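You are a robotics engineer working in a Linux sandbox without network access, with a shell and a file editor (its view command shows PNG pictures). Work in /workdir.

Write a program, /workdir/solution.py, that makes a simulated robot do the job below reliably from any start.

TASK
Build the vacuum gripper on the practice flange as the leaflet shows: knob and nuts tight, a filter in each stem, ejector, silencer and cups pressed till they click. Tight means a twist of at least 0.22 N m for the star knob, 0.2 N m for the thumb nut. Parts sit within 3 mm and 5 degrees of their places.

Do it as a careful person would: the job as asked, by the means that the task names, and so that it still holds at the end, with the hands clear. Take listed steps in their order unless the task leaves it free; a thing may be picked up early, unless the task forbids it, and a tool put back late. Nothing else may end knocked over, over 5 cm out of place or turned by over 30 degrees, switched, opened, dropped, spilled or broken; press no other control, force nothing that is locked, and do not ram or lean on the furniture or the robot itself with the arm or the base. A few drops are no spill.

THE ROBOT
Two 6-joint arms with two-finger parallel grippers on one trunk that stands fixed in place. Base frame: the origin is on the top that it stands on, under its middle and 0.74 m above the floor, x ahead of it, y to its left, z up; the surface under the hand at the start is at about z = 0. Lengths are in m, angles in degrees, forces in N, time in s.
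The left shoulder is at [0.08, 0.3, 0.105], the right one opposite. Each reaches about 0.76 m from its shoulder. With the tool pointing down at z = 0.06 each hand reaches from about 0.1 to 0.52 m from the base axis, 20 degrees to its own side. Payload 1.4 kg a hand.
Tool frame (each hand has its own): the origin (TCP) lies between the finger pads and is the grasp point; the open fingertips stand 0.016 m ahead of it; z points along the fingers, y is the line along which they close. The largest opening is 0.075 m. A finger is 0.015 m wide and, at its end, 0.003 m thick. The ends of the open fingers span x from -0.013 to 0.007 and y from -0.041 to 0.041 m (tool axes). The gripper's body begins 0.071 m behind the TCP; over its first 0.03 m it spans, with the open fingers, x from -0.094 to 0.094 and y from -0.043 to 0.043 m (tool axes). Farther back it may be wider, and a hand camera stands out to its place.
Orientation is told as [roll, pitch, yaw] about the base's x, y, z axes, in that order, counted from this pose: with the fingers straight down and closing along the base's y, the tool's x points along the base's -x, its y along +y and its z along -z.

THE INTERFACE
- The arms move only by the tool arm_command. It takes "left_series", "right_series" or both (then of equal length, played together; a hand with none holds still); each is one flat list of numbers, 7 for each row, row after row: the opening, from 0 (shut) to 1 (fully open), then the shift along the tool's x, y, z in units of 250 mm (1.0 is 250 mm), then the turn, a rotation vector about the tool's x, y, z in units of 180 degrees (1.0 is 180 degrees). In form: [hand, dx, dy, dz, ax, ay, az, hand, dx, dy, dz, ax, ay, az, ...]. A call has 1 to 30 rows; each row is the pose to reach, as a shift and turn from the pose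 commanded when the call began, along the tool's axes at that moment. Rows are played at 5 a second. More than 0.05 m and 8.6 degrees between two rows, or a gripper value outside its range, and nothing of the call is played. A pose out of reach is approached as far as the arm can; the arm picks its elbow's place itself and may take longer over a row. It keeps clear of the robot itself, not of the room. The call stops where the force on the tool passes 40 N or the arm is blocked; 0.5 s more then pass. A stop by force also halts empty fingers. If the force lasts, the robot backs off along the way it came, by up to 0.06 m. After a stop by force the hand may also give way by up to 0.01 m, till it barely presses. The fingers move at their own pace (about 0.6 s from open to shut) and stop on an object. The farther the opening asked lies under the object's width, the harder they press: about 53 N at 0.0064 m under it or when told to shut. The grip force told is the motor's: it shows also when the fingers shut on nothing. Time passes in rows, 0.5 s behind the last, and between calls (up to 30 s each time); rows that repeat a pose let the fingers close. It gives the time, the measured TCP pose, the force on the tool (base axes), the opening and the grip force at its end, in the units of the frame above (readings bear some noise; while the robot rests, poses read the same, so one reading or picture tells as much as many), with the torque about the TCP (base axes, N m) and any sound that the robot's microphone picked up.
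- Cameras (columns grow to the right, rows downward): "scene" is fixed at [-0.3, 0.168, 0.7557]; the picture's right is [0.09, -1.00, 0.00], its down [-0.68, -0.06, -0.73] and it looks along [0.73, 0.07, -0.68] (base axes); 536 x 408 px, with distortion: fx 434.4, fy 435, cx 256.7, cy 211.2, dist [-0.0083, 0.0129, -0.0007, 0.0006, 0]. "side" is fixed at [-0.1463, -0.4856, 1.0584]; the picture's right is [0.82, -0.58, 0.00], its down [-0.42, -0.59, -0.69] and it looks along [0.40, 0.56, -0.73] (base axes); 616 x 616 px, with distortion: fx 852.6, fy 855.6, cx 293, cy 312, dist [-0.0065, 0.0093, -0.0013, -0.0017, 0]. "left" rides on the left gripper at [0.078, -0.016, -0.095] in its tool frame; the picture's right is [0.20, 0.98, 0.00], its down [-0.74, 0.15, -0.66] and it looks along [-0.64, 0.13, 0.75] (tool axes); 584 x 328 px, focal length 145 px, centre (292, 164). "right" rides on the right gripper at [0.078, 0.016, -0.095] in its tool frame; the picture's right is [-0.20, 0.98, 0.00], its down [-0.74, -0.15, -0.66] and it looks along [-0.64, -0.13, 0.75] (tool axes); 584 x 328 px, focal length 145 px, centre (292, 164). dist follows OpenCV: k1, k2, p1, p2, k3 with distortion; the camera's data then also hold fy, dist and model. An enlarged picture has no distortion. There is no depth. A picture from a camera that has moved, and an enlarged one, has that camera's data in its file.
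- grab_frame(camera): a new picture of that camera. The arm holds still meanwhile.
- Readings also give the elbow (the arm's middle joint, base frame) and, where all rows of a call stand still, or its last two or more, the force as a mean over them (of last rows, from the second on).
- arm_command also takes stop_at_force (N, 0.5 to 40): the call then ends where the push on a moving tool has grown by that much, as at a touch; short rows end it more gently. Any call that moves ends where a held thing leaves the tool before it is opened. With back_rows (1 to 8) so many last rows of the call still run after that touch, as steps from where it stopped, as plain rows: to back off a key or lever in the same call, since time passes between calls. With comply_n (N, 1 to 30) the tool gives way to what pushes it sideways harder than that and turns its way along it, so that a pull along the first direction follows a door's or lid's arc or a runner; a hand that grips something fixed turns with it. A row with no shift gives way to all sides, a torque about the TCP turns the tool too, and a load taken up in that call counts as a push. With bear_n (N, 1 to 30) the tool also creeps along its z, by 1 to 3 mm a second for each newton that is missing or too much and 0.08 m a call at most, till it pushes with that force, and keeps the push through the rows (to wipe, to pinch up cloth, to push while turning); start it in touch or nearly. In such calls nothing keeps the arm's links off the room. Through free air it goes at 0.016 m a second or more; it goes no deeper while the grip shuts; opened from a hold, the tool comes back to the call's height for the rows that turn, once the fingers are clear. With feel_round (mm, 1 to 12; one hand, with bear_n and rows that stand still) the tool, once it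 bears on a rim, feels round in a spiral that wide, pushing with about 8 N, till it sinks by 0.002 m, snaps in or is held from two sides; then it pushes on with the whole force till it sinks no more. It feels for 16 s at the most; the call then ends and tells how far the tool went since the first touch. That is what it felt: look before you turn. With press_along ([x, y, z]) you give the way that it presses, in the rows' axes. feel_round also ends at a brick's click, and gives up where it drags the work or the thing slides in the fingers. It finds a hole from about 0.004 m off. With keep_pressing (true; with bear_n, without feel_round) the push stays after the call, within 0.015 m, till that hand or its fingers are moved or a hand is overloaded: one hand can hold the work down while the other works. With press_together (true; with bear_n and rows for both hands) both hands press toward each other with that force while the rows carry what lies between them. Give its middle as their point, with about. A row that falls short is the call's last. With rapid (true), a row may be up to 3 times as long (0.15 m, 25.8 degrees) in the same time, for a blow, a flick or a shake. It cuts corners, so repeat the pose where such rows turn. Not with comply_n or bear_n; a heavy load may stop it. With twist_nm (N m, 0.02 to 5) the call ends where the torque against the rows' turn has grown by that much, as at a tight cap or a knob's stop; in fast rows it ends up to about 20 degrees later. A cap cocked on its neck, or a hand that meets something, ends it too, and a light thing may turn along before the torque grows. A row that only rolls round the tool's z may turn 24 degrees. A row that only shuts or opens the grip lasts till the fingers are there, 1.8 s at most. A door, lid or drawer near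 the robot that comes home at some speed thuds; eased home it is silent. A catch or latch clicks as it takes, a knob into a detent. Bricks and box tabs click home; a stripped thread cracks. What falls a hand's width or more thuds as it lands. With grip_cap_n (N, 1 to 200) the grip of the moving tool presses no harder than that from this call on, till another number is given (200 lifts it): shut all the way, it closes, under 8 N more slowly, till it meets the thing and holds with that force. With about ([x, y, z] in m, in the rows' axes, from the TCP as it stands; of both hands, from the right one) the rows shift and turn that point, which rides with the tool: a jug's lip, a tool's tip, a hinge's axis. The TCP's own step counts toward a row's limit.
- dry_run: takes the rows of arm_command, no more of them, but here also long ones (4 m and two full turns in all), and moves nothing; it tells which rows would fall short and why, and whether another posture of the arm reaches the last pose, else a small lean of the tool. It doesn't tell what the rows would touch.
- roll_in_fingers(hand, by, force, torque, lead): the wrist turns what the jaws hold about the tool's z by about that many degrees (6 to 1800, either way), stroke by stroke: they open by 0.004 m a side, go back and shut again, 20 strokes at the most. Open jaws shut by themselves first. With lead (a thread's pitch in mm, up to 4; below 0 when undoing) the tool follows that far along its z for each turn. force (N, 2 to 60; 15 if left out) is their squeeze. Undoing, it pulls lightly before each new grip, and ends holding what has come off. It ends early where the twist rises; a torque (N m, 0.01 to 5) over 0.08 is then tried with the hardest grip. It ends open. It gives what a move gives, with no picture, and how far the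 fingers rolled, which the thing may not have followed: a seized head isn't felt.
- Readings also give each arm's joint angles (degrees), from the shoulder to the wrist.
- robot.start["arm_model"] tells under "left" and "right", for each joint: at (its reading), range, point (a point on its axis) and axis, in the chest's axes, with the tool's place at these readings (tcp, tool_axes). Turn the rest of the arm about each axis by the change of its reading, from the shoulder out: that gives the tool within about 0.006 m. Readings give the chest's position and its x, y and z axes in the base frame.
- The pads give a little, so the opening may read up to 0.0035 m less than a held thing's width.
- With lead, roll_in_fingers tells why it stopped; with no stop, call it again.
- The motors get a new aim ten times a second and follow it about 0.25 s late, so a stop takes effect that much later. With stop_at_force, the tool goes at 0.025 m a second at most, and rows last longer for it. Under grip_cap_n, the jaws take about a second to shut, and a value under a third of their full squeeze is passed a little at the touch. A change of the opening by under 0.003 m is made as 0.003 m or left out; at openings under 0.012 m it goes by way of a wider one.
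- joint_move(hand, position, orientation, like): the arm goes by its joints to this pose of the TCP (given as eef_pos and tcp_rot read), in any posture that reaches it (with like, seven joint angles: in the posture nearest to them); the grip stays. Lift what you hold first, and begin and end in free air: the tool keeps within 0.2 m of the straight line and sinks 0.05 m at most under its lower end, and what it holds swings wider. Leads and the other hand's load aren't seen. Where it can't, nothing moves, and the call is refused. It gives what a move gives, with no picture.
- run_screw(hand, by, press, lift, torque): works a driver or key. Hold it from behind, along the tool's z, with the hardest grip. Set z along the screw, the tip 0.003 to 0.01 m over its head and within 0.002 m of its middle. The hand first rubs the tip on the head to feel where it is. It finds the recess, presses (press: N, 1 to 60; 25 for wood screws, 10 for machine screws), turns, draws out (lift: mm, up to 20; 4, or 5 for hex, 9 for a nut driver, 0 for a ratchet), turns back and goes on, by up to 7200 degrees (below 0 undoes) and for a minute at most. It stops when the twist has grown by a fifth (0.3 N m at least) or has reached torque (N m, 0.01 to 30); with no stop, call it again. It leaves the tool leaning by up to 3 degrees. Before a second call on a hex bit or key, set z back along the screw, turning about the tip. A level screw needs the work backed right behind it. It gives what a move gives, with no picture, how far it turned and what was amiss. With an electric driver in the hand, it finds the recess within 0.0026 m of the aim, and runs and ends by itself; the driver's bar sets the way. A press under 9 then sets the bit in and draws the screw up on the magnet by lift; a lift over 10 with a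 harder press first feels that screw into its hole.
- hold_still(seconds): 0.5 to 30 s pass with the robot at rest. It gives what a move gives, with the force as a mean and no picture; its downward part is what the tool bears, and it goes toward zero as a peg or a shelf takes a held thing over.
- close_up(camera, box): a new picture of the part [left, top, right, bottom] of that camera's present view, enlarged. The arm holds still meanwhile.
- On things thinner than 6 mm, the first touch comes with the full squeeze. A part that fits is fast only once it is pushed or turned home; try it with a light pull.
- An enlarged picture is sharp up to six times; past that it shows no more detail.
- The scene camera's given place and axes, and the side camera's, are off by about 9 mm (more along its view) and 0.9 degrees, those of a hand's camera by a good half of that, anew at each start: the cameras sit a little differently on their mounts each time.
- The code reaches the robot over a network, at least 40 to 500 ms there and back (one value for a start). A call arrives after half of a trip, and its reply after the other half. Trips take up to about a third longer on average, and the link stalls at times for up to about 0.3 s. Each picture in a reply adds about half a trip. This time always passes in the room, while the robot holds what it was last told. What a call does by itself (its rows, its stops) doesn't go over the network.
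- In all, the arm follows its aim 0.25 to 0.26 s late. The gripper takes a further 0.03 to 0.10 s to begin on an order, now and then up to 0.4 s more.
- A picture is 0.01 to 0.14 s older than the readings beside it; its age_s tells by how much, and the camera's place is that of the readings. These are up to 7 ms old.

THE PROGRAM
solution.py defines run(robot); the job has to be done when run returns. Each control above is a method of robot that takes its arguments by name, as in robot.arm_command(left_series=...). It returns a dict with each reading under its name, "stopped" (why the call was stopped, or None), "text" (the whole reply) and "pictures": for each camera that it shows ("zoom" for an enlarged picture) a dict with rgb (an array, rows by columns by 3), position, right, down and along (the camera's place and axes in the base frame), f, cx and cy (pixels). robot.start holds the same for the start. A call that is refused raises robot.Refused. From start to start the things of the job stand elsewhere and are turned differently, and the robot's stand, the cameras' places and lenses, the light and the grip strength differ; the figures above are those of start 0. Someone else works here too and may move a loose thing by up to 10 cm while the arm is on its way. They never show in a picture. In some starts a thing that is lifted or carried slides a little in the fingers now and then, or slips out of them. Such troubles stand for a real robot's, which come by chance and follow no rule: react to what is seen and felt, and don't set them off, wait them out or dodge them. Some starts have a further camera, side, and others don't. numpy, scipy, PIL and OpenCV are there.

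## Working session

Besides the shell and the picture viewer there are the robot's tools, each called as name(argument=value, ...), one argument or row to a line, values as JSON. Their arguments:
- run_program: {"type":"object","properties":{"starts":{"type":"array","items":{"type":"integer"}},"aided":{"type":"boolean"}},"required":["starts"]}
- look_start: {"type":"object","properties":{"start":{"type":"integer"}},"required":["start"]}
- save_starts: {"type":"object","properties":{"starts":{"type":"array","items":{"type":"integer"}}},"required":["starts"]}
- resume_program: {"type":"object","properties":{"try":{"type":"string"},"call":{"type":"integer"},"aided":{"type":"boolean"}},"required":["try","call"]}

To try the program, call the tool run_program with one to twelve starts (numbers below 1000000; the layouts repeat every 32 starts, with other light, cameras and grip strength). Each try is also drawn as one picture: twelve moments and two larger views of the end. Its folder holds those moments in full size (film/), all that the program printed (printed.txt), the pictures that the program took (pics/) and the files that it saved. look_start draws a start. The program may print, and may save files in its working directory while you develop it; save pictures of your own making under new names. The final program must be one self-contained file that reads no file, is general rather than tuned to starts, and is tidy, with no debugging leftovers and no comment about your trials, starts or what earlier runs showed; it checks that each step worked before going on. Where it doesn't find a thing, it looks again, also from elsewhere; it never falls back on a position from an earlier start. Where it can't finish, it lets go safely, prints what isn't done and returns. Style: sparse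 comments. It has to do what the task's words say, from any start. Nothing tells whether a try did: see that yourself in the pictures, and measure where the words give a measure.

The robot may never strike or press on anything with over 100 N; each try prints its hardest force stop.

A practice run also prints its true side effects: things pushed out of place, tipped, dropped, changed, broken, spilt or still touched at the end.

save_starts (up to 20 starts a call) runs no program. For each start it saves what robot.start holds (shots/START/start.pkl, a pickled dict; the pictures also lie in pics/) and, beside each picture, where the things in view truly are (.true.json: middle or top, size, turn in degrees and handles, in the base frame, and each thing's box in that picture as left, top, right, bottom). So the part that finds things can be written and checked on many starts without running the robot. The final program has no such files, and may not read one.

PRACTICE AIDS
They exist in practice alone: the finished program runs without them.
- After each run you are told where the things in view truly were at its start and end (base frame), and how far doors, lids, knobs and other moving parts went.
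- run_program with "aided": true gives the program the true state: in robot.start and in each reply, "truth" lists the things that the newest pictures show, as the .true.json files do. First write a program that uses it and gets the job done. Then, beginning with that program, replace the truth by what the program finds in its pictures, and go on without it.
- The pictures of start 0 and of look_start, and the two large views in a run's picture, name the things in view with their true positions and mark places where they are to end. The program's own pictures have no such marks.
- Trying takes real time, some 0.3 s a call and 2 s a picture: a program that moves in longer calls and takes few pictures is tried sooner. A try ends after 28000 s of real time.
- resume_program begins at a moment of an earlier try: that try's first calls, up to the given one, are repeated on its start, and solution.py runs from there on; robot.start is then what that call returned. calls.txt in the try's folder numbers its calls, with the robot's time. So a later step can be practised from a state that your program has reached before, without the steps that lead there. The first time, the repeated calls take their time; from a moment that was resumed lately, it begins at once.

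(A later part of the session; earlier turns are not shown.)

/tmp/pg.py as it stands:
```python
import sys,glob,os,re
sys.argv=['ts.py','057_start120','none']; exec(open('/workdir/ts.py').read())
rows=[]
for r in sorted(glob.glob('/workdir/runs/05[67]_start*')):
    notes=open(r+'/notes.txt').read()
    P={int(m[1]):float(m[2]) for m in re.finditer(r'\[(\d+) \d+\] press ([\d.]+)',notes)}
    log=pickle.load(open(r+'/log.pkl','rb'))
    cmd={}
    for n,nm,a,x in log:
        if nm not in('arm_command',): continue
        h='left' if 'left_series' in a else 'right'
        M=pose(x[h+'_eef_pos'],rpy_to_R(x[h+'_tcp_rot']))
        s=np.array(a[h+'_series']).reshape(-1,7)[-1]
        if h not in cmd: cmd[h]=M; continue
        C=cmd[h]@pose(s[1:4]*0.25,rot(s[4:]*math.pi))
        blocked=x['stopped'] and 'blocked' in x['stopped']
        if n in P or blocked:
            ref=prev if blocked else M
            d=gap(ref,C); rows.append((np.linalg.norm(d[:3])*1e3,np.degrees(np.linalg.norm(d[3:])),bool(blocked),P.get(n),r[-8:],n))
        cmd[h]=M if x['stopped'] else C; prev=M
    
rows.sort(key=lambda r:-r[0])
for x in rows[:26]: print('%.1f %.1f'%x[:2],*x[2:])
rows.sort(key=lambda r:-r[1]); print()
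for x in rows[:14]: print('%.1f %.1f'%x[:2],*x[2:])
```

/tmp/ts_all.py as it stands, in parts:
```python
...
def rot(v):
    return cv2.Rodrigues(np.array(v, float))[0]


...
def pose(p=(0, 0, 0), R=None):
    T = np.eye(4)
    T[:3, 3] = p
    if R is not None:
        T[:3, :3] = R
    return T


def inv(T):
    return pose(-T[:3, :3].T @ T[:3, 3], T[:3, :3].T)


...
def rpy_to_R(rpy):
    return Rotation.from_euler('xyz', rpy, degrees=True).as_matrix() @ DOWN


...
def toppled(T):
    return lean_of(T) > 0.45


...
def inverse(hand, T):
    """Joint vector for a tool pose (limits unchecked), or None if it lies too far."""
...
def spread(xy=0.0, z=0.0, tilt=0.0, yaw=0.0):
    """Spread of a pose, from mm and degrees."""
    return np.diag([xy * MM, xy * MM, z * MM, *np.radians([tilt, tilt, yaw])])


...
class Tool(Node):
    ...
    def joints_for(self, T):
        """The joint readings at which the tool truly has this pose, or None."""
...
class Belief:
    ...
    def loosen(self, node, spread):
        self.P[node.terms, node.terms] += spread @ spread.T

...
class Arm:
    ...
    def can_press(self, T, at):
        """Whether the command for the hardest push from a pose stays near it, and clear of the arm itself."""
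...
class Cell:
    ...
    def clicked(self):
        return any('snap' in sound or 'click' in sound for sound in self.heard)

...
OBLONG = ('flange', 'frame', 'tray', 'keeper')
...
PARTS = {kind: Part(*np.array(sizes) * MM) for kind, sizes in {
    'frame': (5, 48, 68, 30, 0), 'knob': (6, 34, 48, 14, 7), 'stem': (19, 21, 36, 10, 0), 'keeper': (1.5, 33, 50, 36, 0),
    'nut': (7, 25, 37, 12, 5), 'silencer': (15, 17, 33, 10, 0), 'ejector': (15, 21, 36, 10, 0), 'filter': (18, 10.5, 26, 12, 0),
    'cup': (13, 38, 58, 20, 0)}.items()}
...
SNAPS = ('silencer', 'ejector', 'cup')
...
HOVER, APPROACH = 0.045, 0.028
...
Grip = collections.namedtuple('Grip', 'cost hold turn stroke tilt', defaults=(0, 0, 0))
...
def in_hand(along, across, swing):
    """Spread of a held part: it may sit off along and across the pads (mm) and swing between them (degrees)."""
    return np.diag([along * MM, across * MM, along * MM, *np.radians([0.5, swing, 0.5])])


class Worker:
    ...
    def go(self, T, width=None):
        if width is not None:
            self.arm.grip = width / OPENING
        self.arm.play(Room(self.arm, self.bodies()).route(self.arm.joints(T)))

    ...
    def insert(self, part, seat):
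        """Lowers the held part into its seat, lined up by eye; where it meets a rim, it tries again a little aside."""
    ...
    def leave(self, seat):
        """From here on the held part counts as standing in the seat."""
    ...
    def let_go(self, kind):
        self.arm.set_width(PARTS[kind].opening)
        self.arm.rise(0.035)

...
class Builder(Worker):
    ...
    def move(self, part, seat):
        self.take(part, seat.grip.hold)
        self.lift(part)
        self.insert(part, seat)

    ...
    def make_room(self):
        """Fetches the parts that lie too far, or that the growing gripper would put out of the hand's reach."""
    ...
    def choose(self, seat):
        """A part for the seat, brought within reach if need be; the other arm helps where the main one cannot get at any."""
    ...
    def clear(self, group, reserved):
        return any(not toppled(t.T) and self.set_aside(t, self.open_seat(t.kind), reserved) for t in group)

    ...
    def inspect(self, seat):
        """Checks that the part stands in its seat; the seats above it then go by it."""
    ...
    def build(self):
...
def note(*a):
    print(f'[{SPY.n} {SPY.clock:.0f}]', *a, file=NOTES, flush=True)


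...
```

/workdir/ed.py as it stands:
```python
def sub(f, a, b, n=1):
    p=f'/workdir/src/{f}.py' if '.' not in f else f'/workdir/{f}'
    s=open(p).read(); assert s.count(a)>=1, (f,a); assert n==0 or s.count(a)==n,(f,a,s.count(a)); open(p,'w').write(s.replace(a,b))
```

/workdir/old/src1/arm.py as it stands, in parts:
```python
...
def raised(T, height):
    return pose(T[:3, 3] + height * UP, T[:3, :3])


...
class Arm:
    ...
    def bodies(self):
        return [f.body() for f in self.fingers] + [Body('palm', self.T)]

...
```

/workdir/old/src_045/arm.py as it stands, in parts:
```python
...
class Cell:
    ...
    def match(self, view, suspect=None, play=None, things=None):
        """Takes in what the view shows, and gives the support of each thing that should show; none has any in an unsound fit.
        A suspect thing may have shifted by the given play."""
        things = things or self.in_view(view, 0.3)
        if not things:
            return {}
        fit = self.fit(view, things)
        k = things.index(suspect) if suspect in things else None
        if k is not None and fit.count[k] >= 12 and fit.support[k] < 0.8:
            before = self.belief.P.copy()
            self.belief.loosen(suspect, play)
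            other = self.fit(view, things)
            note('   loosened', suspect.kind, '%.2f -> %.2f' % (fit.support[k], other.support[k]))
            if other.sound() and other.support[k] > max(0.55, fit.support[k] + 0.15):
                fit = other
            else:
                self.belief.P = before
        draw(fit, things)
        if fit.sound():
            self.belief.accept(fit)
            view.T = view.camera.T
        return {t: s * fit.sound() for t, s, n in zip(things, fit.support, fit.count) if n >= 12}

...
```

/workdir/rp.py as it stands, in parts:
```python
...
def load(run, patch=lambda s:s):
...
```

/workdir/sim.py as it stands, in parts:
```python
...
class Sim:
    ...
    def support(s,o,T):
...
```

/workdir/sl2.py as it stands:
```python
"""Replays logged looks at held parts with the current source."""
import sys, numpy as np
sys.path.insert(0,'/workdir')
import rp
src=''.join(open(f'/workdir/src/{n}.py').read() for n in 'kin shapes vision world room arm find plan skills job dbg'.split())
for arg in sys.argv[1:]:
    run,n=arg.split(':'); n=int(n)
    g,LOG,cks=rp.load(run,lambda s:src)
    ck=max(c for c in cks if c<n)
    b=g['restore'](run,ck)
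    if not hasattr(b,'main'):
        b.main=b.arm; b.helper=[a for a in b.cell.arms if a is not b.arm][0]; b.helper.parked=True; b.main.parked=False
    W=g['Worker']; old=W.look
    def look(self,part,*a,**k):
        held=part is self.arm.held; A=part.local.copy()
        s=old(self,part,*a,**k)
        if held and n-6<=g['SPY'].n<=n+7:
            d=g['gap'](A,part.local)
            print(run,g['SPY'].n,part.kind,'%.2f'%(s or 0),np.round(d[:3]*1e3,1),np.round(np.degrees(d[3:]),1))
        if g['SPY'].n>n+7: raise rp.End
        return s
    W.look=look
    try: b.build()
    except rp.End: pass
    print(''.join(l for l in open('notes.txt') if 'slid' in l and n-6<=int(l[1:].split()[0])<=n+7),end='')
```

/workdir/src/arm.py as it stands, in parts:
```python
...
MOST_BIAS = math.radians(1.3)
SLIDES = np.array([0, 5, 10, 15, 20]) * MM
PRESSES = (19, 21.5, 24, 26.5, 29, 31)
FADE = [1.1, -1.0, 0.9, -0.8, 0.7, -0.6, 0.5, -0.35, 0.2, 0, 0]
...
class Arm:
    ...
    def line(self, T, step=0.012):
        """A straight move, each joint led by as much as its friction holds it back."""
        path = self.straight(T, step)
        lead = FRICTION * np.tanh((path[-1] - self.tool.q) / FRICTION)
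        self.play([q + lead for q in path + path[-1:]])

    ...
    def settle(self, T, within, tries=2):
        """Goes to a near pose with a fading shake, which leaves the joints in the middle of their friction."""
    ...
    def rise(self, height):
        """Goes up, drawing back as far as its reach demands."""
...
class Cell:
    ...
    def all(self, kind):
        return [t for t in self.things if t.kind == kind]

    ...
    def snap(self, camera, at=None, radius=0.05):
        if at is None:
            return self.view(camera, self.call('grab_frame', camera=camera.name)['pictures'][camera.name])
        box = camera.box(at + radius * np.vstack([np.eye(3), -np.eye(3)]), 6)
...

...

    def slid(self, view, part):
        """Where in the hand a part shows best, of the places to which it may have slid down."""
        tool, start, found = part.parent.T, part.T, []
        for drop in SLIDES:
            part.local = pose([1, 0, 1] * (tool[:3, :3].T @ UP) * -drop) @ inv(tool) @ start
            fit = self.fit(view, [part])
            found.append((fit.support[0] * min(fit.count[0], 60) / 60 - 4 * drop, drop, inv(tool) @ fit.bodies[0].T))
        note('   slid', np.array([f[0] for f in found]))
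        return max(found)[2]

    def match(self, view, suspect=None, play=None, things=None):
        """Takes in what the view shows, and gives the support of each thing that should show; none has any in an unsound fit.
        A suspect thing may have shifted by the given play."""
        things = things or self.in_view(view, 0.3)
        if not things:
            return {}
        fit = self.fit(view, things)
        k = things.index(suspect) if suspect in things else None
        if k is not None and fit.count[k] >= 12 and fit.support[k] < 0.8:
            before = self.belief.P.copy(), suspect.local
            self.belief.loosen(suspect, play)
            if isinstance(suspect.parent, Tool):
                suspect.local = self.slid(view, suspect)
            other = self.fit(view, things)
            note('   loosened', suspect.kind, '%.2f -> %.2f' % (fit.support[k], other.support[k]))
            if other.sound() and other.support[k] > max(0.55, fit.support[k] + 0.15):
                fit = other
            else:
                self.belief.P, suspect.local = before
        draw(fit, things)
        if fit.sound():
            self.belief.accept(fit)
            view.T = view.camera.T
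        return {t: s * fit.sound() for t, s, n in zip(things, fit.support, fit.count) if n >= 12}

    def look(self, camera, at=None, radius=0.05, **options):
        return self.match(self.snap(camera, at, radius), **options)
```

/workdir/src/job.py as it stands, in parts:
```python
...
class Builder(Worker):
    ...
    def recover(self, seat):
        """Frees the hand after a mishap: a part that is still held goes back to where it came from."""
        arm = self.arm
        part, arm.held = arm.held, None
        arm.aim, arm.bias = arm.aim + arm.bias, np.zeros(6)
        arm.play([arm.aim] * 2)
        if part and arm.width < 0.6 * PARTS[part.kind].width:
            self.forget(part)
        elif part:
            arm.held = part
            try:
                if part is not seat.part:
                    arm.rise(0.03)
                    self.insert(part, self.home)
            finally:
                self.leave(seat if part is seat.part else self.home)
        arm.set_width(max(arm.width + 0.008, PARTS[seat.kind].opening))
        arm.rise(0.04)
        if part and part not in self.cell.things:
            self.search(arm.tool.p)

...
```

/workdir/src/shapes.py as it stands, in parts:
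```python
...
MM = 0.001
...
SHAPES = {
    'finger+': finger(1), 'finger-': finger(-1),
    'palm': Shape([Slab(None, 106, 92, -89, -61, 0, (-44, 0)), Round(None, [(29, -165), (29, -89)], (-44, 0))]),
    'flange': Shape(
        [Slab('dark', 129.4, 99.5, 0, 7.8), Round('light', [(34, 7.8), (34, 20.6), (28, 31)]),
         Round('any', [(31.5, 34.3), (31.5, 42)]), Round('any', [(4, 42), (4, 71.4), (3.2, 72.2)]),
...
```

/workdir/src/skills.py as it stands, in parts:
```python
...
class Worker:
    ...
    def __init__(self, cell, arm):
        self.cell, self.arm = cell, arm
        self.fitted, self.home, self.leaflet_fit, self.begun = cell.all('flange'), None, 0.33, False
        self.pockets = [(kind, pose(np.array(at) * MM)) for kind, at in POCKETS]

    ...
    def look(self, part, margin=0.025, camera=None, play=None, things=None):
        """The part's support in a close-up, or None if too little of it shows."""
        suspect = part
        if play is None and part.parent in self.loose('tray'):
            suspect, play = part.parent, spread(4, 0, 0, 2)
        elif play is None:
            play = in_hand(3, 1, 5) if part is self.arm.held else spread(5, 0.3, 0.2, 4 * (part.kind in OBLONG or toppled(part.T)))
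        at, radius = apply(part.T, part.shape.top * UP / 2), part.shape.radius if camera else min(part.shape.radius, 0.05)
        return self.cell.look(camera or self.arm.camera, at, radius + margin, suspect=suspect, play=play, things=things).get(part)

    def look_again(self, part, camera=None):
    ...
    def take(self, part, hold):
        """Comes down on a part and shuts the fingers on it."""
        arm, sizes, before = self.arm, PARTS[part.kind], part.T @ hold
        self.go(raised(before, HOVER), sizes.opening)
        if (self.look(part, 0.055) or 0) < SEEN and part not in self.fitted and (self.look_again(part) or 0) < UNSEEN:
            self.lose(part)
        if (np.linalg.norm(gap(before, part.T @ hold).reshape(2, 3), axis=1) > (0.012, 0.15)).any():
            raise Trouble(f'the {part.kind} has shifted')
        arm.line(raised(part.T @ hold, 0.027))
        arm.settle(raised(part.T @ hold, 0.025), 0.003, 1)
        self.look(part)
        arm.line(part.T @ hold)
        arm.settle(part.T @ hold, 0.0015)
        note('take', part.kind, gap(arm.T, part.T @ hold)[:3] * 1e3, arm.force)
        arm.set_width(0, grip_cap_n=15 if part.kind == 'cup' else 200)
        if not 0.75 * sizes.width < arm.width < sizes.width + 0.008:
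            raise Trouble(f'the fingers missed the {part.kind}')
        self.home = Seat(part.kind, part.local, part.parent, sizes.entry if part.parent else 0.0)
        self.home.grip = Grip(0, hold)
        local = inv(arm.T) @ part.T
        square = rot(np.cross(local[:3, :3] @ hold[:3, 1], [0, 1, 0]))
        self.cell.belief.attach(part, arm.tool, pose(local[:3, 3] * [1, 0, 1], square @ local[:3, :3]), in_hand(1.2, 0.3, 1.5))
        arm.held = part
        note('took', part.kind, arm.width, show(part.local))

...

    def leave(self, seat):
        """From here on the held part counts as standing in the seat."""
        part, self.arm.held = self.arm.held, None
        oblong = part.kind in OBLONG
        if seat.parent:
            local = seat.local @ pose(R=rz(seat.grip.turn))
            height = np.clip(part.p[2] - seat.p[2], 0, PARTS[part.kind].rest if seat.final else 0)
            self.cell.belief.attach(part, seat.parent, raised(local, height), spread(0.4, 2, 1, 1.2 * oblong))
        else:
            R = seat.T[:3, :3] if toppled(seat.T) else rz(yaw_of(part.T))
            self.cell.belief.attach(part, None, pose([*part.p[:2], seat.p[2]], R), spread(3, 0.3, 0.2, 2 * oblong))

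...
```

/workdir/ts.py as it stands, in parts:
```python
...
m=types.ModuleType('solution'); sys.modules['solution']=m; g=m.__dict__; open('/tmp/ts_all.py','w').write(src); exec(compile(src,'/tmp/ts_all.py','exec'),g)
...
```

```bash
cd /workdir; cat >> /tmp/pg.py <<'E'
print('joint lags')
out=[]
for r in sorted(glob.glob('/workdir/runs/05[67]_start*')):
    notes=open(r+'/notes.txt').read()
    P={int(m[1]):float(m[2]) for m in re.finditer(r'\[(\d+) \d+\] press ([\d.]+)',notes)}
    log=pickle.load(open(r+'/log.pkl','rb')); cmd={}
    for n,nm,a,x in log:
        if nm not in('arm_command',): continue
        h='left' if 'left_series' in a else 'right'
        M=pose(x[h+'_eef_pos'],rpy_to_R(x[h+'_tcp_rot']))
        s=np.array(a[h+'_series']).reshape(-1,7)[-1]
        if h not in cmd: cmd[h]=M; continue
        C=cmd[h]@pose(s[1:4]*0.25,rot(s[4:]*math.pi))
        blocked=x['stopped'] and 'blocked' in x['stopped']
        if n in P or blocked:
            ref=prev if blocked else M
            qa,qb=inverse(h,ref),inverse(h,C)
            if qa is not None and qb is not None: out.append((np.degrees(qb-qa),bool(blocked),P.get(n),r[-8:],n,x.get('heard'),x[h+'_wrist_force'][2]))
        cmd[h]=M if x['stopped'] else C; prev=M
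for j in (1,2,3):
    out.sort(key=lambda o:-abs(o[0][j])); print('joint',j)
    for o in out[:14]: print(*o)
E
python3 /tmp/pg.py | awk '/joint lags/{f=1} f'
```

```text
joint lags
joint 1
[ 0.06  9.5   5.24 15.34 -0.57  0.2 ] True None start120 891 None 3.9
[ 0.08  9.21  5.11 15.08 -0.42  0.28] True None start120 989 None 3.4
[ 0.12  8.83  5.85 14.41 -0.67  0.3 ] True None start120 956 None 3.0
[-0.01  8.67  4.78 13.64 -0.14  0.17] True None start120 923 None 2.2
[-0.02  8.65  4.94 13.35 -0.27  0.13] True None start120 907 None 2.7
[ 0.06  8.59  4.61 13.88 -0.5   0.19] False 24.0 start120 890 None 23.9
[-0.13  8.58  4.9  13.35 -0.42  0.51] True None start120 972 None 2.7
[ 0.03  8.51  5.02 13.41 -0.46  0.11] True None start120 939 None 2.6
[-0.13  8.45  5.54 14.48  0.14 -0.41] True None start120 874 snap 2.6
[ 0.08  8.3   4.48 13.65 -0.36  0.26] False 24.0 start120 988 None 24.9
[-0.04  8.05  5.48 12.36 -0.04 -0.19] False 24.0 start117 752 snap 21.7
[-0.18  7.99  4.35 11.12  0.37 -0.69] False 24.0 start114 806 snap 22.6
[ 0.12  7.92  5.22 12.98 -0.59  0.28] False 24.0 start120 955 None 24.7
[ 0.    7.92  5.66 14.56  0.44 -0.89] False 24.0 start119 860 snap 22.4
joint 2
[-0.06  5.7  10.01 -3.76  0.62 -0.04] False 24.0 start118 878 snap 20.1
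[ 0.05  5.25  9.71 -4.14  0.61 -0.1 ] False 21.5 start118 877 None 19.5
[ 0.    4.59  9.43 -4.44  0.61 -0.1 ] False 19.0 start118 876 None 16.3
[-0.04  6.02  5.97 15.53  0.11  0.15] False 26.5 start112 801 snap 22.7
[-0.01  6.88  5.95 10.95  0.33 -0.04] False 24.0 start109 755 snap 21.7
[ 0.12  8.83  5.85 14.41 -0.67  0.3 ] True None start120 956 None 3.0
[ 0.    7.92  5.66 14.56  0.44 -0.89] False 24.0 start119 860 snap 22.4
[ 0.14  4.47  5.66 10.14  0.87 -0.45] False 26.5 start116 859 snap 22.7
[ 0.1   7.18  5.59 11.27  0.    0.09] False 24.0 start112 744 snap 21.5
[-0.13  8.45  5.54 14.48  0.14 -0.41] True None start120 874 snap 2.6
[-0.34  7.14  5.52 12.03  0.23 -0.54] False 24.0 start108 801 snap 20.5
[-0.17  7.27  5.5  10.14 -0.26 -0.03] False 24.0 start110 817 snap 22.0
[-0.04  8.05  5.48 12.36 -0.04 -0.19] False 24.0 start117 752 snap 21.7
[-0.23  7.36  5.45 11.6   0.18  0.04] False 24.0 start125 817 snap 22.7
joint 3
[-0.04  6.02  5.97 15.53  0.11  0.15] False 26.5 start112 801 snap 22.7
[ 0.06  9.5   5.24 15.34 -0.57  0.2 ] True None start120 891 None 3.9
[ 0.08  9.21  5.11 15.08 -0.42  0.28] True None start120 989 None 3.4
[-0.05  7.45  4.97 14.68 -0.44 -0.21] False 24.0 start118 759 snap 21.3
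[ 0.    7.92  5.66 14.56  0.44 -0.89] False 24.0 start119 860 snap 22.4
[-0.13  8.45  5.54 14.48  0.14 -0.41] True None start120 874 snap 2.6
[ 0.12  8.83  5.85 14.41 -0.67  0.3 ] True None start120 956 None 3.0
[ 0.12  5.52  5.38 13.99 -0.03  0.1 ] False 24.0 start112 800 None 21.1
[ 0.06  8.59  4.61 13.88 -0.5   0.19] False 24.0 start120 890 None 23.9
[ 0.08  8.3   4.48 13.65 -0.36  0.26] False 24.0 start120 988 None 24.9
[-0.01  8.67  4.78 13.64 -0.14  0.17] True None start120 923 None 2.2
[-0.07  7.87  4.32 13.47  0.02 -0.74] False 24.0 start145 725 snap 22.1
[ 0.03  8.51  5.02 13.41 -0.46  0.11] True None start120 939 None 2.6
[-0.13  8.58  4.9  13.35 -0.42  0.51] True None start120 972 None 2.7
```

```bash
cd /workdir; python3 - <<'E'
import sys; sys.path.insert(0,'/workdir')
from ed import sub
sub('job','''    def fill(self, seat):
        if not seat.part:
            if seat is self.seats[0]:
                self.make_room()
            part = self.choose(seat)
            self.move(part, seat)
            seat.part = part
            self.fitted.append(part)
            if seat.kind in SNAPS and not self.arm.can_press(self.arm.T, seat.p):
                self.leave(seat)
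                self.let_go(seat.kind)
        if not self.arm.held:
''','''    def fasten(self, seat):
        """Screws or presses a seated part home, with a new grip if it isn't held, and lets go of it."""
        if not self.arm.held:
''')
sub('job','''        self.let_go(seat.kind)
        if seat.kind == 'knob':
            self.cell.belief.loosen(seat.parent, spread(0.2, 0, 0, 1.5))
        self.inspect(seat)
''','''        self.let_go(seat.kind)

    def fill(self, seat):
        if not seat.part:
            if seat is self.seats[0]:
                self.make_room()
            part = self.choose(seat)
            self.cell.heard.clear()
            self.move(part, seat)
            seat.part = part
            self.fitted.append(part)
            if seat.kind in SNAPS and not self.arm.can_press(self.arm.T, seat.p):
                self.leave(seat)
                self.let_go(seat.kind)
        if self.arm.held or not (seat.kind in SNAPS and self.cell.clicked()):
            self.fasten(seat)
        if seat.kind == 'knob':
            self.cell.belief.loosen(seat.parent, spread(0.2, 0, 0, 1.5))
        self.inspect(seat)
''')
sub('skills','''        cell.heard.clear()
''','')
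E
grep -ho "heard: [a-zA-Z ,]*" runs/0[45]*/texts.txt | sort | uniq -c; grep -v "candidate\|guess\|patch\|loosened\|slid" runs/057_start126/notes.txt | awk '/===== filter 15/{f=1} f' | cut -c1-190 | head -70
```

```text
    241 heard: snap
      1 heard: snap 
      1 heard: thud 
[841 1388] ===== filter 15 real 1288 cpu 101
[841 1388] TROUBLE no filter can be brought to its place
[844 1413] TROUBLE no filter can be brought to its place
[847 1433] TROUBLE no filter can be brought to its place
[850 1452] TROUBLE no filter can be brought to its place
[853 1474] TROUBLE no filter can be brought to its place
[856 1493] TROUBLE no filter can be brought to its place
[859 1512] TROUBLE no filter can be brought to its place
[862 1530] TROUBLE no filter can be brought to its place
[865 1548] route [(0, 7)] cost 7 worst 0.00
```

```bash
cd /workdir; grep -v "candidate\|guess\|patch\|loosened\|slid" runs/057_start126/notes.txt | awk '/===== filter 12/{f=1} /===== filter 15/{f=0} f' | cut -c1-170 | awk '/TROUBLE a pose/{n=NR} {a[NR]=$0} END{for(i=n-22;i<=n+32;i++)print a[i]}'
```

```text
[743 1251]   at [-0.2 -1.1 19.3] [-0.   0.1 29.4] [ 0.4 -0.3  0.9]
[744 1253]   at [-0.7  0.9 11.3] [ 1.2  0.5 29.3] [-0.8 -0.2  3.2]
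[747 1257]    look side fram98/58 sile37/56 nut61/103 keep95/61 x2 3 
[748 1257]    look scene fram93/73 knob76/25 stem97/92 filt77/45 sile70/84 nut92/88 keep94/106 x2 7 
[749 1257]    look left stem83/68 filt70/51 x2 3 
[752 1263]    look left stem84/69 filt78/52 x2 1 
[754 1269]   at [-1.1 -1.4 14.9] [-0.1 -0.1 29.4] [0.7 0.1 0.2]
[755 1271]   at [0.7 0.2 3.2] [ 0.2 -0.  29.2] [ 1.1 -0.1  0.4]
[756 1272]   at [ 0.2  0.5 -0.1] [ 0.4  0.2 29.4] [-0.9  0.2  0.7]
[760 1276]    look left stem98/71 filt86/38 nut73/42 keep85/34 x2 2 
[760 1276] inspect filter 0.87 [0.  0.1 0.2] [ 0.  -0.  29.4]
[760 1276] ===== filter 13 real 1194 cpu 90
[760 1276] chose left filter [425.6  76.8   4.4] [  -0.3   -0.1 -145.4] cost 0.37 tilt 28 stroke 0
[760 1276] route [(0, 7)] cost 8 worst 0.21
[762 1280]    look left tray100/70 filt92/42 x2 6 
[764 1281]    look left tray100/38 filt95/41 x2 20 
[767 1288] take filter [-0.17  0.76  1.28] [0.8 1.  0. ]
[768 1289] took filter 0.0104 [10.2  0.  30.3] [154.3  11.  -68.5]
[771 1292]    look left tray100/28 filt74/54 x2 5 
[771 1292] lifted [10.6 -0.3 29.2] [155.2  11.1 -68.6] [0.7 0.1 0.6]
[771 1292] route [(0, 1), (1, 7)] cost 11 worst 0.29
[773 1296]    look left stem97/99 stem88/72 filt98/57 filt60/38 sile100/15 nut95/119 keep92/78 x2 2 
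[773 1296] TROUBLE a pose lies out of reach
[775 1298] route [(0, 8), (8, 7)] cost 11 worst 0.20
[777 1302]    look left fram100/15 tray100/59 filt91/57 keep94/17 x2 5 
[777 1302] chose left filter [425.5  76.8   4.5] [  -0.3   -0.2 -145.2] cost 0.42 tilt 33 stroke 0
[777 1302] route [(0, 7)] cost 3 worst 0.00
[779 1306]    look left tray100/69 filt2/41 x2 4 
[780 1306]    look left filt0/36 x2 0 UNSOUND
[781 1306]    look left flan100/25 fram91/24 tray100/111 stem71/67 filt9/41 filt95/40 filt57/14 cup100/69 keep83/55 x2 4 
[781 1306] route [(0, 7)] cost 3 worst 0.00
[783 1308]    look left flan86/198 fram98/203 knob87/80 tray100/126 stem54/68 stem58/104 stem75/41 filt70/30 filt100/37 filt100/36 sile91/58 ejec89/89 nut90/114 nut80/86 
[784 1308]    look left fram97/35 tray100/100 stem70/104 filt91/37 cup100/132 keep94/68 x2 4 
[785 1308] route [(0, 8), (8, 7)] cost 7 worst 0.14
[787 1311]    look left flan96/207 fram97/217 knob71/87 tray58/41 stem71/76 stem52/51 stem74/103 sile82/69 ejec63/120 nut89/128 nut80/88 keep75/144 keep93/78 x2 1 
[788 1311]    look left filt96/66 x2 0 
[788 1311] found stray filter [554.5 208.9   6.2] [ 12.9  88.8 -14.6]
[788 1311] TROUBLE the filter was not where it had been
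[791 1316] chose left filter [307.2  -5.9   4.4] [  -0.4   -0.  -145.1] cost 0.49 tilt 37 stroke 0
[791 1316] route [(0, 7)] cost 8 worst 0.20
[793 1319]    look left tray94/159 filt100/40 filt100/40 x2 12 
[795 1320]    look left tray100/28 filt94/36 filt89/39 x2 4 
[798 1328] take filter [-1.82  0.83  0.24] [ 0.9 -0.3 -0.1]
[799 1328] took filter 0.0104 [15.3 -0.  28.6] [144.4  11.4 -74.6]
[802 1331]    look left tray100/44 filt87/40 filt86/52 x2 6 
[802 1331] lifted [15.1 -0.1 28.3] [145.   11.5 -74.7] [-0.2  0.5 -0.3]
[802 1331] route [(0, 8), (8, 7)] cost 14 worst 0.11
[804 1336]    look left stem98/94 stem72/74 filt64/34 filt86/53 nut96/116 keep92/67 x2 1 
[807 1340]    look left stem88/62 filt82/52 nut88/85 keep90/22 x2 6 
[810 1346]    look left stem85/64 filt81/53 nut91/79 keep100/16 x2 16 
[810 1346]   at [ 0.  -0.2 16.7] [ 0.4  0.1 37.1] [-0.7 -0.2  0.3]
[811 1348]   at [-0.9 -1.3  2.1] [ 0.1  0.  37.3] [0.1 0.3 0.2]
[812 1349]   at [-0.2 -0.  -0.3] [ 0.1  0.  37.2] [-2.2 -0.1  6.1]
[816 1352]    look left stem95/74 stem100/16 filt78/38 sile84/13 nut90/114 keep92/57 x2 7 
[816 1352] inspect filter 0.79 [0.  0.1 0.3] [ 0.   0.1 37.3]
```

```bash
cd /workdir; grep "^\[77[0-9] " runs/057_start126/notes.txt | cut -c1-150; cat > /tmp/t.py <<'E'
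import sys, numpy as np, traceback
sys.path.insert(0,'/workdir')
import rp
g,LOG,cks=rp.load('057_start126')
b=g['restore']('057_start126',760)
A=g['Arm']; old=A.joints
def joints(self,T):
    try: return old(self,T)
    except g['Trouble']:
        print(g['SPY'].n,'fail',g['show'](T),'now',g['show'](self.T),'q',np.degrees(self.tool.q),'for',self.tool.joints_for(T) is not None and np.degrees(self.tool.joints_for(T)), 'inv',g['inverse'](self.hand,T) is not None and np.degrees(g['inverse'](self.hand,T)))
        print(g['show'](self.held.local)); print(''.join(traceback.format_stack()[-6:-1])[:600])
        if g['SPY'].n>775: raise rp.End
        raise
A.joints=joints
try: b.build()
except rp.End: pass
print(np.degrees(g['LOW']),np.degrees(g['HIGH']))
E
python3 /tmp/t.py
```

```text
[771 1292]    slid [0.73 0.63 0.56 0.19 0.18]
[771 1292]    loosened filter 0.74 -> 0.72
[771 1292]    look left tray100/28 filt74/54 x2 5 
[771 1292] lifted [10.6 -0.3 29.2] [155.2  11.1 -68.6] [0.7 0.1 0.6]
[771 1292] route [(0, 1), (1, 7)] cost 11 worst 0.29
[773 1296]    slid [0.7  0.71 0.66 0.74 0.36]
[773 1296]    loosened filter 0.80 -> 0.98
[773 1296]    look left stem97/99 stem88/72 filt98/57 filt60/38 sile100/15 nut95/119 keep92/78 x2 2 
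[773 1296] TROUBLE a pose lies out of reach
[775 1298] route [(0, 8), (8, 7)] cost 11 worst 0.20
[777 1302]    slid [0.8  0.76 0.75 0.74 0.6 ]
[777 1302]    loosened filter 0.63 -> 0.91
[777 1302]    look left fram100/15 tray100/59 filt91/57 keep94/17 x2 5 
[777 1302] chose left filter [425.5  76.8   4.5] [  -0.3   -0.2 -145.2] cost 0.42 tilt 33 stroke 0
[777 1302] route [(0, 7)] cost 3 worst 0.00
[779 1306]    look left tray100/69 filt2/41 x2 4 
773 fail [506.5 388.2 152.1] [ 179.8   19.1 -168.7] now [508.5 388.9 155.9] [ 179.3   27.7 -168.7] q [10.8  32.78 56.87 68.36  0.29  1.21] for False inv [11.11 36.81 49.12 75.02  0.24  0.2 ]
[ 1.1  1.8 45.9] [166.4   5.9 -66.7]
  File "s", line 2312, in fill
  File "s", line 2168, in move
  File "s", line 1952, in insert
  File "s", line 1109, in line
  File "s", line 1105, in straight

filter: a pose lies out of reach
777 fail [428.7  75.2  59.6] [-179.3    3.3  148.7] now [418.7  81.9  91.5] [-179.9   14.8  149.2] q [-29.47  34.62  66.89  69.6   -1.35  -0.33] for [-29.46  55.43  38.05  89.26  -1.76  -0.81] inv [-31.11  46.09  54.5   76.15  -0.71  -0.17]
[ 5.5  0.1 35.8] [176.4   0.8 -66.1]
  File "s", line 2370, in build
  File "s", line 2349, in recover
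  File "s", line 1952, in insert
  File "s", line 1109, in line
  File "s", line 1105, in straight

[-148.  -88.   16.  -88.  -88. -118.] [148. 118. 175.  88.  88. 118.]
```

```bash
cd /workdir; rm -f v/*.png; python3 - <<'E'
import cv2,numpy as np
fs=['057_start126/fits/0771','057_start126/fits/0773','057_start126/fits/0777']
ims=[cv2.imread('runs/'+f+'_0.jpg') for f in fs]
ims=[cv2.resize(i[60:400,250:650],(600,510)) for i in ims]
cv2.imwrite('v/a.png',np.hstack(ims))
E
```

```text
(no output)
```

View /workdir/v/a.png

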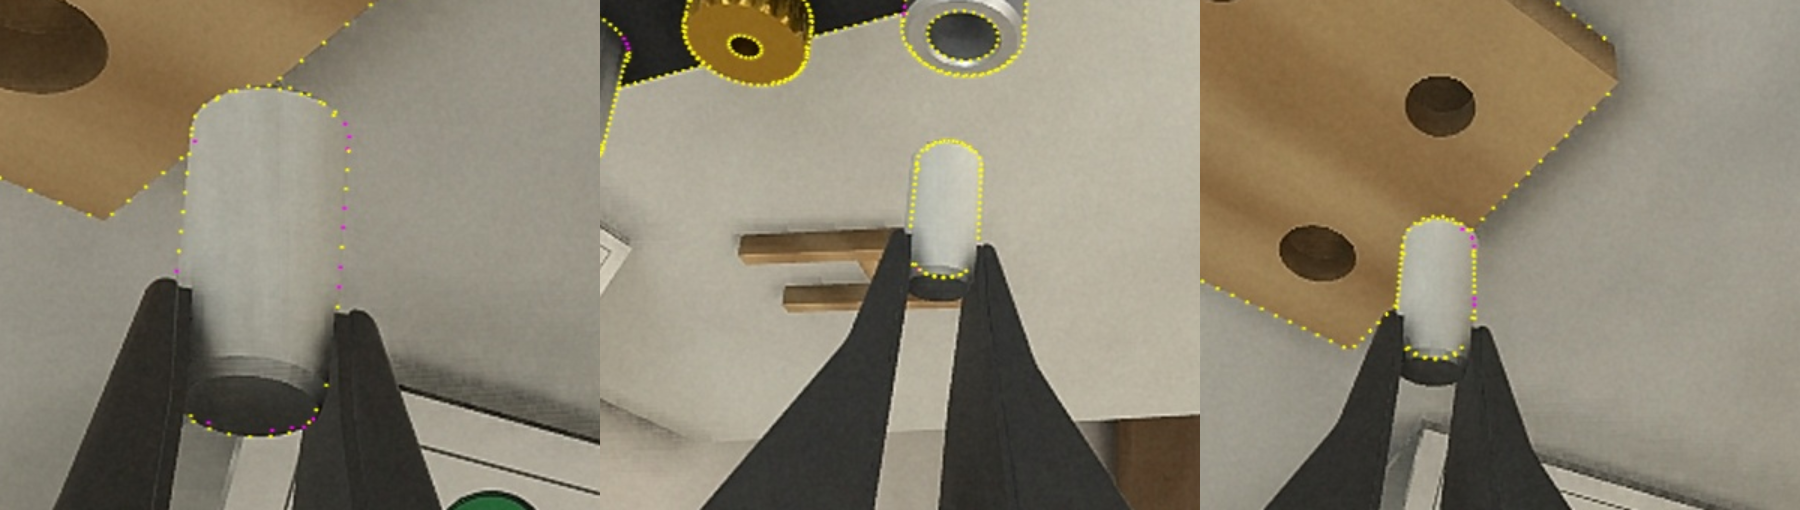

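```bash
cd /workdir; grep -n "'filter':\|'stem':\|'nut':\|'cup':\|'knob':\|'keeper':\|'ejector':\|'silencer':" src/shapes.py | cut -c1-230; python3 - <<'E'
import sys; sys.path.insert(0,'/workdir')
from ed import sub
sub('arm','''            before = self.belief.P.copy(), suspect.local
            self.belief.loosen(suspect, play)
            if isinstance(suspect.parent, Tool):
                suspect.local = self.slid(view, suspect)
''','''            before = self.belief.P.copy()
            self.belief.loosen(suspect, play)
''')
sub('arm','''                self.belief.P, suspect.local = before
''','''                self.belief.P = before
''')
s=open('/workdir/src/arm.py').read()
a=s.index('    def slid(self'); b=s.index('    def match(self')
s=s[:a]+s[b:]
s=s.replace("SLIDES = np.array([0, 5, 10, 15, 20]) * MM\n","")
open('/workdir/src/arm.py','w').write(s)
sub('skills','''        return self.cell.look(camera or self.arm.camera, at, radius + margin, suspect=suspect, play=play, things=things).get(part)
''','''        view = self.cell.snap(camera or self.arm.camera, at, radius + margin)
        if part is self.arm.held and not camera:
            self.follow_slide(view, part)
        return self.cell.match(view, suspect, play, things).get(part)

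    def follow_slide(self, view, part):
        """A held part that doesn't show in its place is sought lower down, as far as the fingers could still hold it."""
        belief, tool, before = self.cell.belief, self.arm.T, (part.local, self.cell.belief.P.copy())
        if self.cell.fit(view, [part]).support[0] > 0.55:
            return
        down, found = -tool[2, :3] * [1, 0, 1], []
        belief.loosen(part, np.column_stack([in_hand(1, 0.3, 1.5), np.r_[0.0025 * down, 0, 0, 0]]))
        for drop in np.arange(0, min(part.shape.top - PARTS[part.kind].floor, 0.021), 0.005):
            part.local = pose(drop * down) @ before[0]
            fit = self.cell.fit(view, [part])
            found.append((fit.support[0] * min(1, fit.count[0] / 40) - 5 * drop, drop, inv(tool) @ fit.bodies[0].T))
        note('   slid', np.array([f[0] for f in found]))
        support, _, part.local = max(found)
        if support < 0.6:
            part.local, belief.P = before
''')
sub('skills','''        self.home.grip = Grip(0, hold)
''','''        self.home.grip, self.taken_at = Grip(0, hold), arm.T
''')
sub('skills','''self.fitted, self.home, self.leaflet_fit, self.begun = cell.all('flange'), None, 0.33, False''','''self.fitted, self.leaflet_fit, self.begun = cell.all('flange'), 0.33, False
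        self.home = self.taken_at = None''')
sub('job','''            arm.held = part
            try:
                if part is not seat.part:
                    arm.rise(0.03)
                    self.insert(part, self.home)
            finally:
                self.leave(seat if part is seat.part else self.home)
''','''            arm.held = part
            with contextlib.suppress(Trouble):
                if part is not seat.part:
                    self.put_back(part)
            self.leave(seat if part is seat.part else self.home)
''')
sub('skills','''    def leave(self, seat):''','''    def put_back(self, part):
        """Returns the held part to where it was taken: by eye, or else as the hand stood then."""
        try:
            self.arm.rise(0.03)
            self.insert(part, self.home)
        except Trouble:
            self.go(raised(self.taken_at, HOVER))
            self.arm.settle(raised(self.taken_at, self.home.entry + 0.01), 0.001)
            self.arm.line(self.taken_at, 0.004)

    def leave(self, seat):''')
E
cat > /tmp/tops.py <<'E'
import sys
sys.argv=['ts.py','057_start120','none']; exec(open('/workdir/ts.py').read())
for k in PARTS: print(k,round((SHAPES[k].top-PARTS[k].floor)*1e3,1),end='; ')
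E
python3 /tmp/tops.py; echo; (python3 sl2.py 056_start113:255 052_start98:867 056_start114:891 056_start108:885 057_start126:773 052_start96:133 > /tmp/a.txt 2>&1 &); python3 sl2.py 056_start116:851 052_start99:655 056_start115:293 056_start116:296 052_start100:499 056_start110:372; sleep 8; cat /tmp/a.txt
```

```text
149:    'keeper': Shape([Slab('dark', 33.8, 135.7, 0, 8, 6)], [('any', 0, s * STEM_AT[1], 8, 11.4) for s in (-1, 1)] + [('hole', 0, 0, 8, 3.3)]),
154:    'stem': Shape([Round('any', [(7, -10), (8, -9), (8, 0)]), Round('any', [(14, 0), (14, 4)]), Round('any', [(11, 4), (11, 38.8), (9.9, 40)])],
156:    'filter': Shape([Round('white', [(5, 0), (6, 1), (6, 23), (5, 24)])]),
157:    'silencer': Shape([Round('yellow', [(4.3, -9), (5, -8.2), (5, 0)]),
159:    'ejector': Shape([Round('yellow', [(5.3, -9.4), (6, -8.6), (6, 0)]),
162:    'knob': Shape([Round('dark', [(10, 0), (10, 6)]), Round('dark', [(17.1, 6), (17.1, 16)])], [('hole', 0, 0, z, 4.3) for z in (0, 16)]),
163:    'nut': Shape([Round('yellow', [(8.1, 0), (8.1, 6)]), Round('yellow', [(12.1, 6), (12.6, 7), (12.6, 15), (12.1, 16)])],
165:    'cup': Shape([Round('green', [(14.9, 0), (14.9, 12), (19, 16.5), (20, 18.5), (19.8, 20.5), (13.5, 26.5), (21.5, 34.5), (21.5, 35)])]),
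frame 35.0; knob 10.0; stem 21.0; keeper 6.5; nut 9.0; silencer 16.5; ejector 22.4; filter 6.0; cup 22.0; 
056_start116 846 cup 0.88 [-0.1 -1.1  0.7] [-0.6  0.4  0.3]
056_start116 848 cup 0.68 [-0. -0. -0.] [-0. -0.  0.]
056_start116 851 cup 0.83 [ 0.4  1.4 -0.8] [ 0.3 -0.1 -0.1]
052_start99 655 cup 0.11 [0. 0. 0.] [0. 0. 0.]
052_start99 657 cup 0.56 [-1.2 -0.1  0.5] [-0.1  1.1  0. ]
052_start99 659 cup 0.88 [ 0.1  0.2 -0.5] [ 0.3 -1.2 -0.1]
052_start99 661 cup 0.89 [ 0.  -0.  -0.1] [ 0.  -0.1 -0. ]
[655 1076]    slid [ 0.51  0.51  0.44 -0.07 -0.1 ]
056_start115 291 stem 0.80 [-0.4 -0.1  0. ] [ 0.3 -0.1 -0.1]
056_start115 293 stem 0.88 [1.1 0.4 4.1] [-0.5  0.5  0.2]
056_start115 295 stem 0.77 [ 0.1 -0.  -0.1] [-0.1 -0.7  0. ]
056_start115 298 stem 0.75 [ 0. -0.  0.] [ 0.  0. -0.]
[293 494]    slid [0.88 0.86 0.83 0.81 0.43]
056_start116 296 stem 0.80 [ 3.5  0.2 12.6] [-0.2  0.7  0.1]
056_start116 298 stem 0.82 [-0.  0.  0.] [ 0.  0. -0.]
056_start116 301 stem 0.75 [ 0. -0. -0.] [ 0. -0. -0.]
056_start116 303 stem 0.78 [-0. -0.  0.] [ 0. -0. -0.]
[296 484]    slid [0.81 0.78 0.77 0.73 0.69]
052_start100 499 nut 0.83 [1.  0.  7.8] [ 0.2  1.5 -0.1]
052_start100 501 nut 0.98 [0. 0. 0.] [ 0.  0. -0.]
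052_start100 504 nut 0.75 [ 0. -0. -0.] [ 0. -0. -0.]
056_start110 367 keeper 0.84 [ 1.3 -0.1  1.1] [ 0.2 -0.1 -0.5]
056_start110 369 keeper 0.88 [ 0. -0. -0.] [-0. -0. -0.]
056_start110 372 keeper 0.09 [-0. -0. -0.] [-0. -0. -0.]
056_start110 373 keeper 0.86 [-0.2 -0.   0.3] [-0.  -0.1  0.1]
056_start110 374 keeper 0.87 [-0.1 -0.1  0.2] [-0.  -0.   0.1]
056_start110 377 keeper 0.85 [ 0. -0. -0.] [ 0.  0. -0.]
```

```bash
cd /workdir; cat /tmp/a.txt; python3 - <<'E'
import sys; sys.path.insert(0,'/workdir')
from ed import sub
sub('skills','if self.cell.fit(view, [part]).support[0] > 0.55:','if self.cell.fit(view, [part], wide=False).support[0] > 0.55:')
E
(python3 sl2.py 056_start113:255 057_start126:773 052_start96:133 > /tmp/a.txt 2>&1 &); python3 sl2.py 052_start100:499 052_start99:655 057_start126:804; sleep 8; cat /tmp/a.txt
```

```text
052_start100 499 nut 0.84 [1.  0.  7.5] [-0.   0.5 -0. ]
052_start100 501 nut 0.98 [-0.  0.  0.] [ 0.  0. -0.]
052_start100 504 nut 0.83 [ 0. -0. -0.] [ 0.  0. -0.]
[499 839]    slid [0.82 0.82]
052_start99 655 cup 0.11 [0. 0. 0.] [0. 0. 0.]
052_start99 657 cup 0.56 [-1.2 -0.1  0.5] [-0.1  1.1  0. ]
052_start99 659 cup 0.88 [ 0.1  0.2 -0.5] [ 0.3 -1.2 -0.1]
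052_start99 661 cup 0.89 [ 0.  -0.  -0.1] [ 0.  -0.1 -0. ]
[655 1076]    slid [ 0.51  0.51  0.44 -0.07 -0.1 ]
diverged 775 arm_command close_up
056_start113 253 stem 0.68 [ 0.2  0.  -0.4] [ 0.2  0.1 -0.1]
056_start113 255 stem 0.86 [ 3.8 -0.1 16.8] [-0.1 -0.3  0. ]
056_start113 258 stem 0.90 [ 0.6  0.  -0. ] [ 0.   0.8 -0. ]
056_start113 261 stem 0.91 [0. 0. 0.] [ 0.   0.1 -0. ]
diverged 266 close_up arm_command
[255 423]    slid [0.86 0.84 0.82 0.79 0.77]
052_start98 862 cup 0.83 [-0.8 -1.2  1.1] [-0.6  0.5  0.3]
052_start98 864 cup 0.72 [-0. -0.  0.] [-0. -0.  0.]
052_start98 867 cup 0.85 [ 0.1  1.5 -0.5] [ 0.3 -0.1 -0.2]
052_start98 870 cup 0.81 [ 0.  0. -0.] [ 0.  0. -0.]
056_start114 886 cup 0.92 [ 0.2 -0.9  1.1] [-0.5  0.   0.3]
056_start114 888 cup 0.72 [-0. -0.  0.] [-0. -0.  0.]
056_start114 891 cup 0.79 [ 0.5  1.2 -1.1] [ 0.3  0.1 -0.2]
056_start114 894 cup 0.84 [ 0.  -0.  -0.1] [ 0.1  0.1 -0.1]
056_start108 883 cup 0.00 [0. 0. 0.] [0. 0. 0.]
056_start108 885 cup 0.57 [-0.1 -0.8  1.3] [-0.1  2.3  0.1]
056_start108 888 cup 0.77 [ 0.4  1.1 -0.5] [-0.2 -0.6  0.2]
056_start108 891 cup 0.81 [0.  0.1 0. ] [-0.  -0.3  0. ]
[883 1630]    slid [ 0.   -0.03 -0.05 -0.07 -0.1 ]
057_start126 771 filter 0.74 [ 0.4 -0.3 -1.2] [ 0.5 -0.8 -0.3]
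057_start126 773 filter 0.80 [-0. -0. -0.] [ 0. -0. -0.]
diverged 775 arm_command close_up
052_start96 131 frame 0.87 [0.5 0.2 0.1] [-0.   0.1  0. ]
052_start96 133 frame 0.83 [3.4 0.1 6.2] [0.1 0.3 0.4]
052_start96 136 frame 0.89 [ 0.   0.  -0.1] [-0.1 -0.   0. ]
052_start96 137 frame 0.99 [-0.  -0.   0.1] [-0. -0.  0.]
052_start96 138 frame 0.88 [-0.1 -0.   0. ] [ 0. -0. -0.]
[133 206]    slid [0.83 0.8  0.78 0.75 0.74]
```

```bash
cd /workdir; python3 - <<'E'
import sys; sys.path.insert(0,'/workdir')
from ed import sub
sub('skills','''        elif play is None:
            play = in_hand(3, 1, 5) if part is self.arm.held else spread(5, 0.3, 0.2, 4 * (part.kind in OBLONG or toppled(part.T)))
''','''        elif play is None and part is self.arm.held:
            play = in_hand(3, 1 if part.kind == 'cup' else 0.3, 5)
        elif play is None:
            play = spread(5, 0.3, 0.2, 4 * (part.kind in OBLONG or toppled(part.T)))
''')
E
ls runs/057_start123/ck*; grep -v "candidate\|guess\|patch\|loosened\|slid\|   look\|route\|stroke\|  at " runs/057_start123/notes.txt | cut -c1-170 | head -40; rm -f v/*.png; python3 - <<'E'
import cv2,glob
fs=sorted(glob.glob('/workdir/runs/057_start123/film/*')); print(len(fs),fs[-3:])
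E
```

```text
runs/057_start123/ck_103.pkl
runs/057_start123/ck_205.pkl
runs/057_start123/ck_22.pkl
runs/057_start123/ck_233.pkl
runs/057_start123/ck_271.pkl
runs/057_start123/ck_303.pkl
runs/057_start123/ck_327.pkl
runs/057_start123/ck_354.pkl
[9 10] leaflet left 0.55 [ 60. 240.   0.] [0. 0. 2.]
[10 10] found frame left [519.4 497.2   0. ] [  -0.     0.  -110.1]
[11 10] found keeper left [784.8 347.2  11.5] [  0.1  -0.2 138.8]
[12 10] found keeper left [840.6 299.3  10.7] [ -0.   -0.2 139.1]
[13 10] found cup left [468.6 121.4  -0. ] [-0. -0.  0.]
[14 10] leaflet side 0.74 [ 54. 244.   0.] [ 0.   0.  -2.5]
[15 10] found cup side [190.9  46.8  -0.1] [-0.  0. -0.]
[16 10] found cup side [295.4 143.6   0. ] [-0.  0. -0.]
[17 10] found knob side [315.1 220.4   0. ] [ 0. -0. -0.]
[18 10] found nut side [230.5 216.5   0. ] [-0.  0. -0.]
[19 10] found nut side [203.7 167.9   0. ] [-0.  0. -0.]
[21 10] found tray scene [328.7  20.   -0. ] [  -0.     0.  -136.4]
[22 10] found cup scene [252.1  90.1   0. ] [-0. -0.  0.]
[22 10] ===== frame 0 real 35 cpu 5
[22 10] set aside frame [520.6 497.6   0.1] [  -0.     0.  -109.9] -> [447.6 505.5  -0. ] [   0.     0.  -152.1] 0.16
[28 31] take frame [-0.35 -0.75 -1.58] [-0.1 -0.2 -0.6]
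[29 33] took frame 0.048 [ 3.1  0.  20.8] [180.   22.2  -0. ]
[32 36] lifted [ 4.7  0.3 20.3] [179.8  22.1   0.1] [-1.1  0.5 -2.5]
[39 45] drag [784.9 349.7  11.4] [  0.1  -0.3 139. ] -> [661.8 355.1   0. ] [ 0.   0.  77.7] [  0.   55.6 -60. ] 18
[49 68]   drawn [733.   319.55   7.66] [734.88 318.56  12.29] [-0.8  0.5  1. ]
[50 69]   drawn [714.5  327.15   0.66] [719.26 327.05   4.79] [ 2.  -0.7  0.7]
[51 70]   drawn [695.91 334.52   0.5 ] [703.74 335.17   4.62] [ 1.3 -0.5  1.7]
[52 72]   drawn [677.22 341.65   0.5 ] [685.41 343.32   4.45] [-1.4 -0.4  1.2]
[53 73]   drawn [658.45 348.54   0.5 ] [670.12 349.91   5.25] [ 3.3 -0.2  0.9]
[54 75]   drawn [639.58 355.17   0.5 ] [649.69 357.16   4.79] [ 0.8 -0.3  1.5]
[55 76]   drawn [620.62 361.54   0.5 ] [628.54 362.67   5.09] [ 1.  -0.4  0.9]
[56 78]   drawn [601.57 367.63   0.5 ] [610.71 369.02   4.7 ] [ 0.  -0.4  1.5]
[61 84] found keeper left [649.3 389.7   1.4] [  0.5   0.7 120.5]
[61 84] set aside keeper [649.3 389.7   1.4] [  0.5   0.7 120.5] -> [318.6 335.7  -0. ] [ 0.   0.  97.9] 0.52
[66 90] take keeper [-0.57 -0.25  1.24] [-0.4 -0.3  0.3]
[67 92] took keeper 0.0326 [ 4.1 -0.  16.5] [-143.1    0.    90. ]
[70 95] lifted [ 4.9  0.3 17. ] [-143.1   -0.    90.4] [-0.8  0.  -0.8]
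[82 140] take frame [-0.25 -0.48 -0.55] [ 0.8  0.5 -0.1]
[83 142] took frame 0.048 [ 2.6  0.  18.6] [180.   15.9   0. ]
[86 145] lifted [ 2.5  0.1 18.8] [180.   15.9   0. ] [-0.3 -0.3 -2.5]
[103 170] inspect frame 0.95 [ 0.2 -0.4  0.9] [ 0.3 -0.3  0.3]
[103 170] ===== knob 1 real 224 cpu 50
[113 180] found stray knob [393.9 173.4  -0.5] [0. 0. 0.]
[113 180] TROUBLE the knob was not where it had been
[122 195] take knob [1.01 0.68 0.15] [ 0.3 -0.2 -0.4]
12 ['/workdir/runs/057_start123/film/09_499s.png', '/workdir/runs/057_start123/film/10_619s.png', '/workdir/runs/057_start123/film/11_760s.png']
```

look_start(
  start=123,
)

```text
clock: 0.0
left_eef_pos: [0.3984, 0.2963, 0.1089]
left_tcp_rot: [-0.3, 1.2, 0.0]
left_wrist_force: [0.0, -0.3, -0.2]
left_wrist_torque: [-0.01, -0.01, 0.0]
left_gripper_width: 0.0749
left_gripper_force: 0.1
left_joint angles: [0.4, 25.9, 0.0, 76.6, 78.7, 89.7, 0.4]
left_elbow: [0.1949, 0.2991, 0.3429]
right_eef_pos: [0.3883, -0.2214, 0.1178]
right_tcp_rot: [-0.5, 2.0, 0.1]
right_wrist_force: [0.0, -0.6, -0.5]
right_wrist_torque: [0.0, -0.03, 0.0]
right_gripper_width: 0.0749
right_gripper_force: 0.0
right_joint angles: [12.0, 26.4, 0.0, 74.0, 81.6, 90.1, 11.9]
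right_elbow: [0.1939, -0.272, 0.342]
chest position: [0.0002, -0.0, 0.1052]
chest axes: [[1.0, 0.0, 0.0], [0.0, 1.0, 0.0], [0.0, 0.0, 1.0]]
pictures: runs/058_start123/pics/000_scene.png, runs/058_start123/pics/000_right.png, runs/058_start123/pics/000_left.png, runs/058_start123/pics/000_side.png
```

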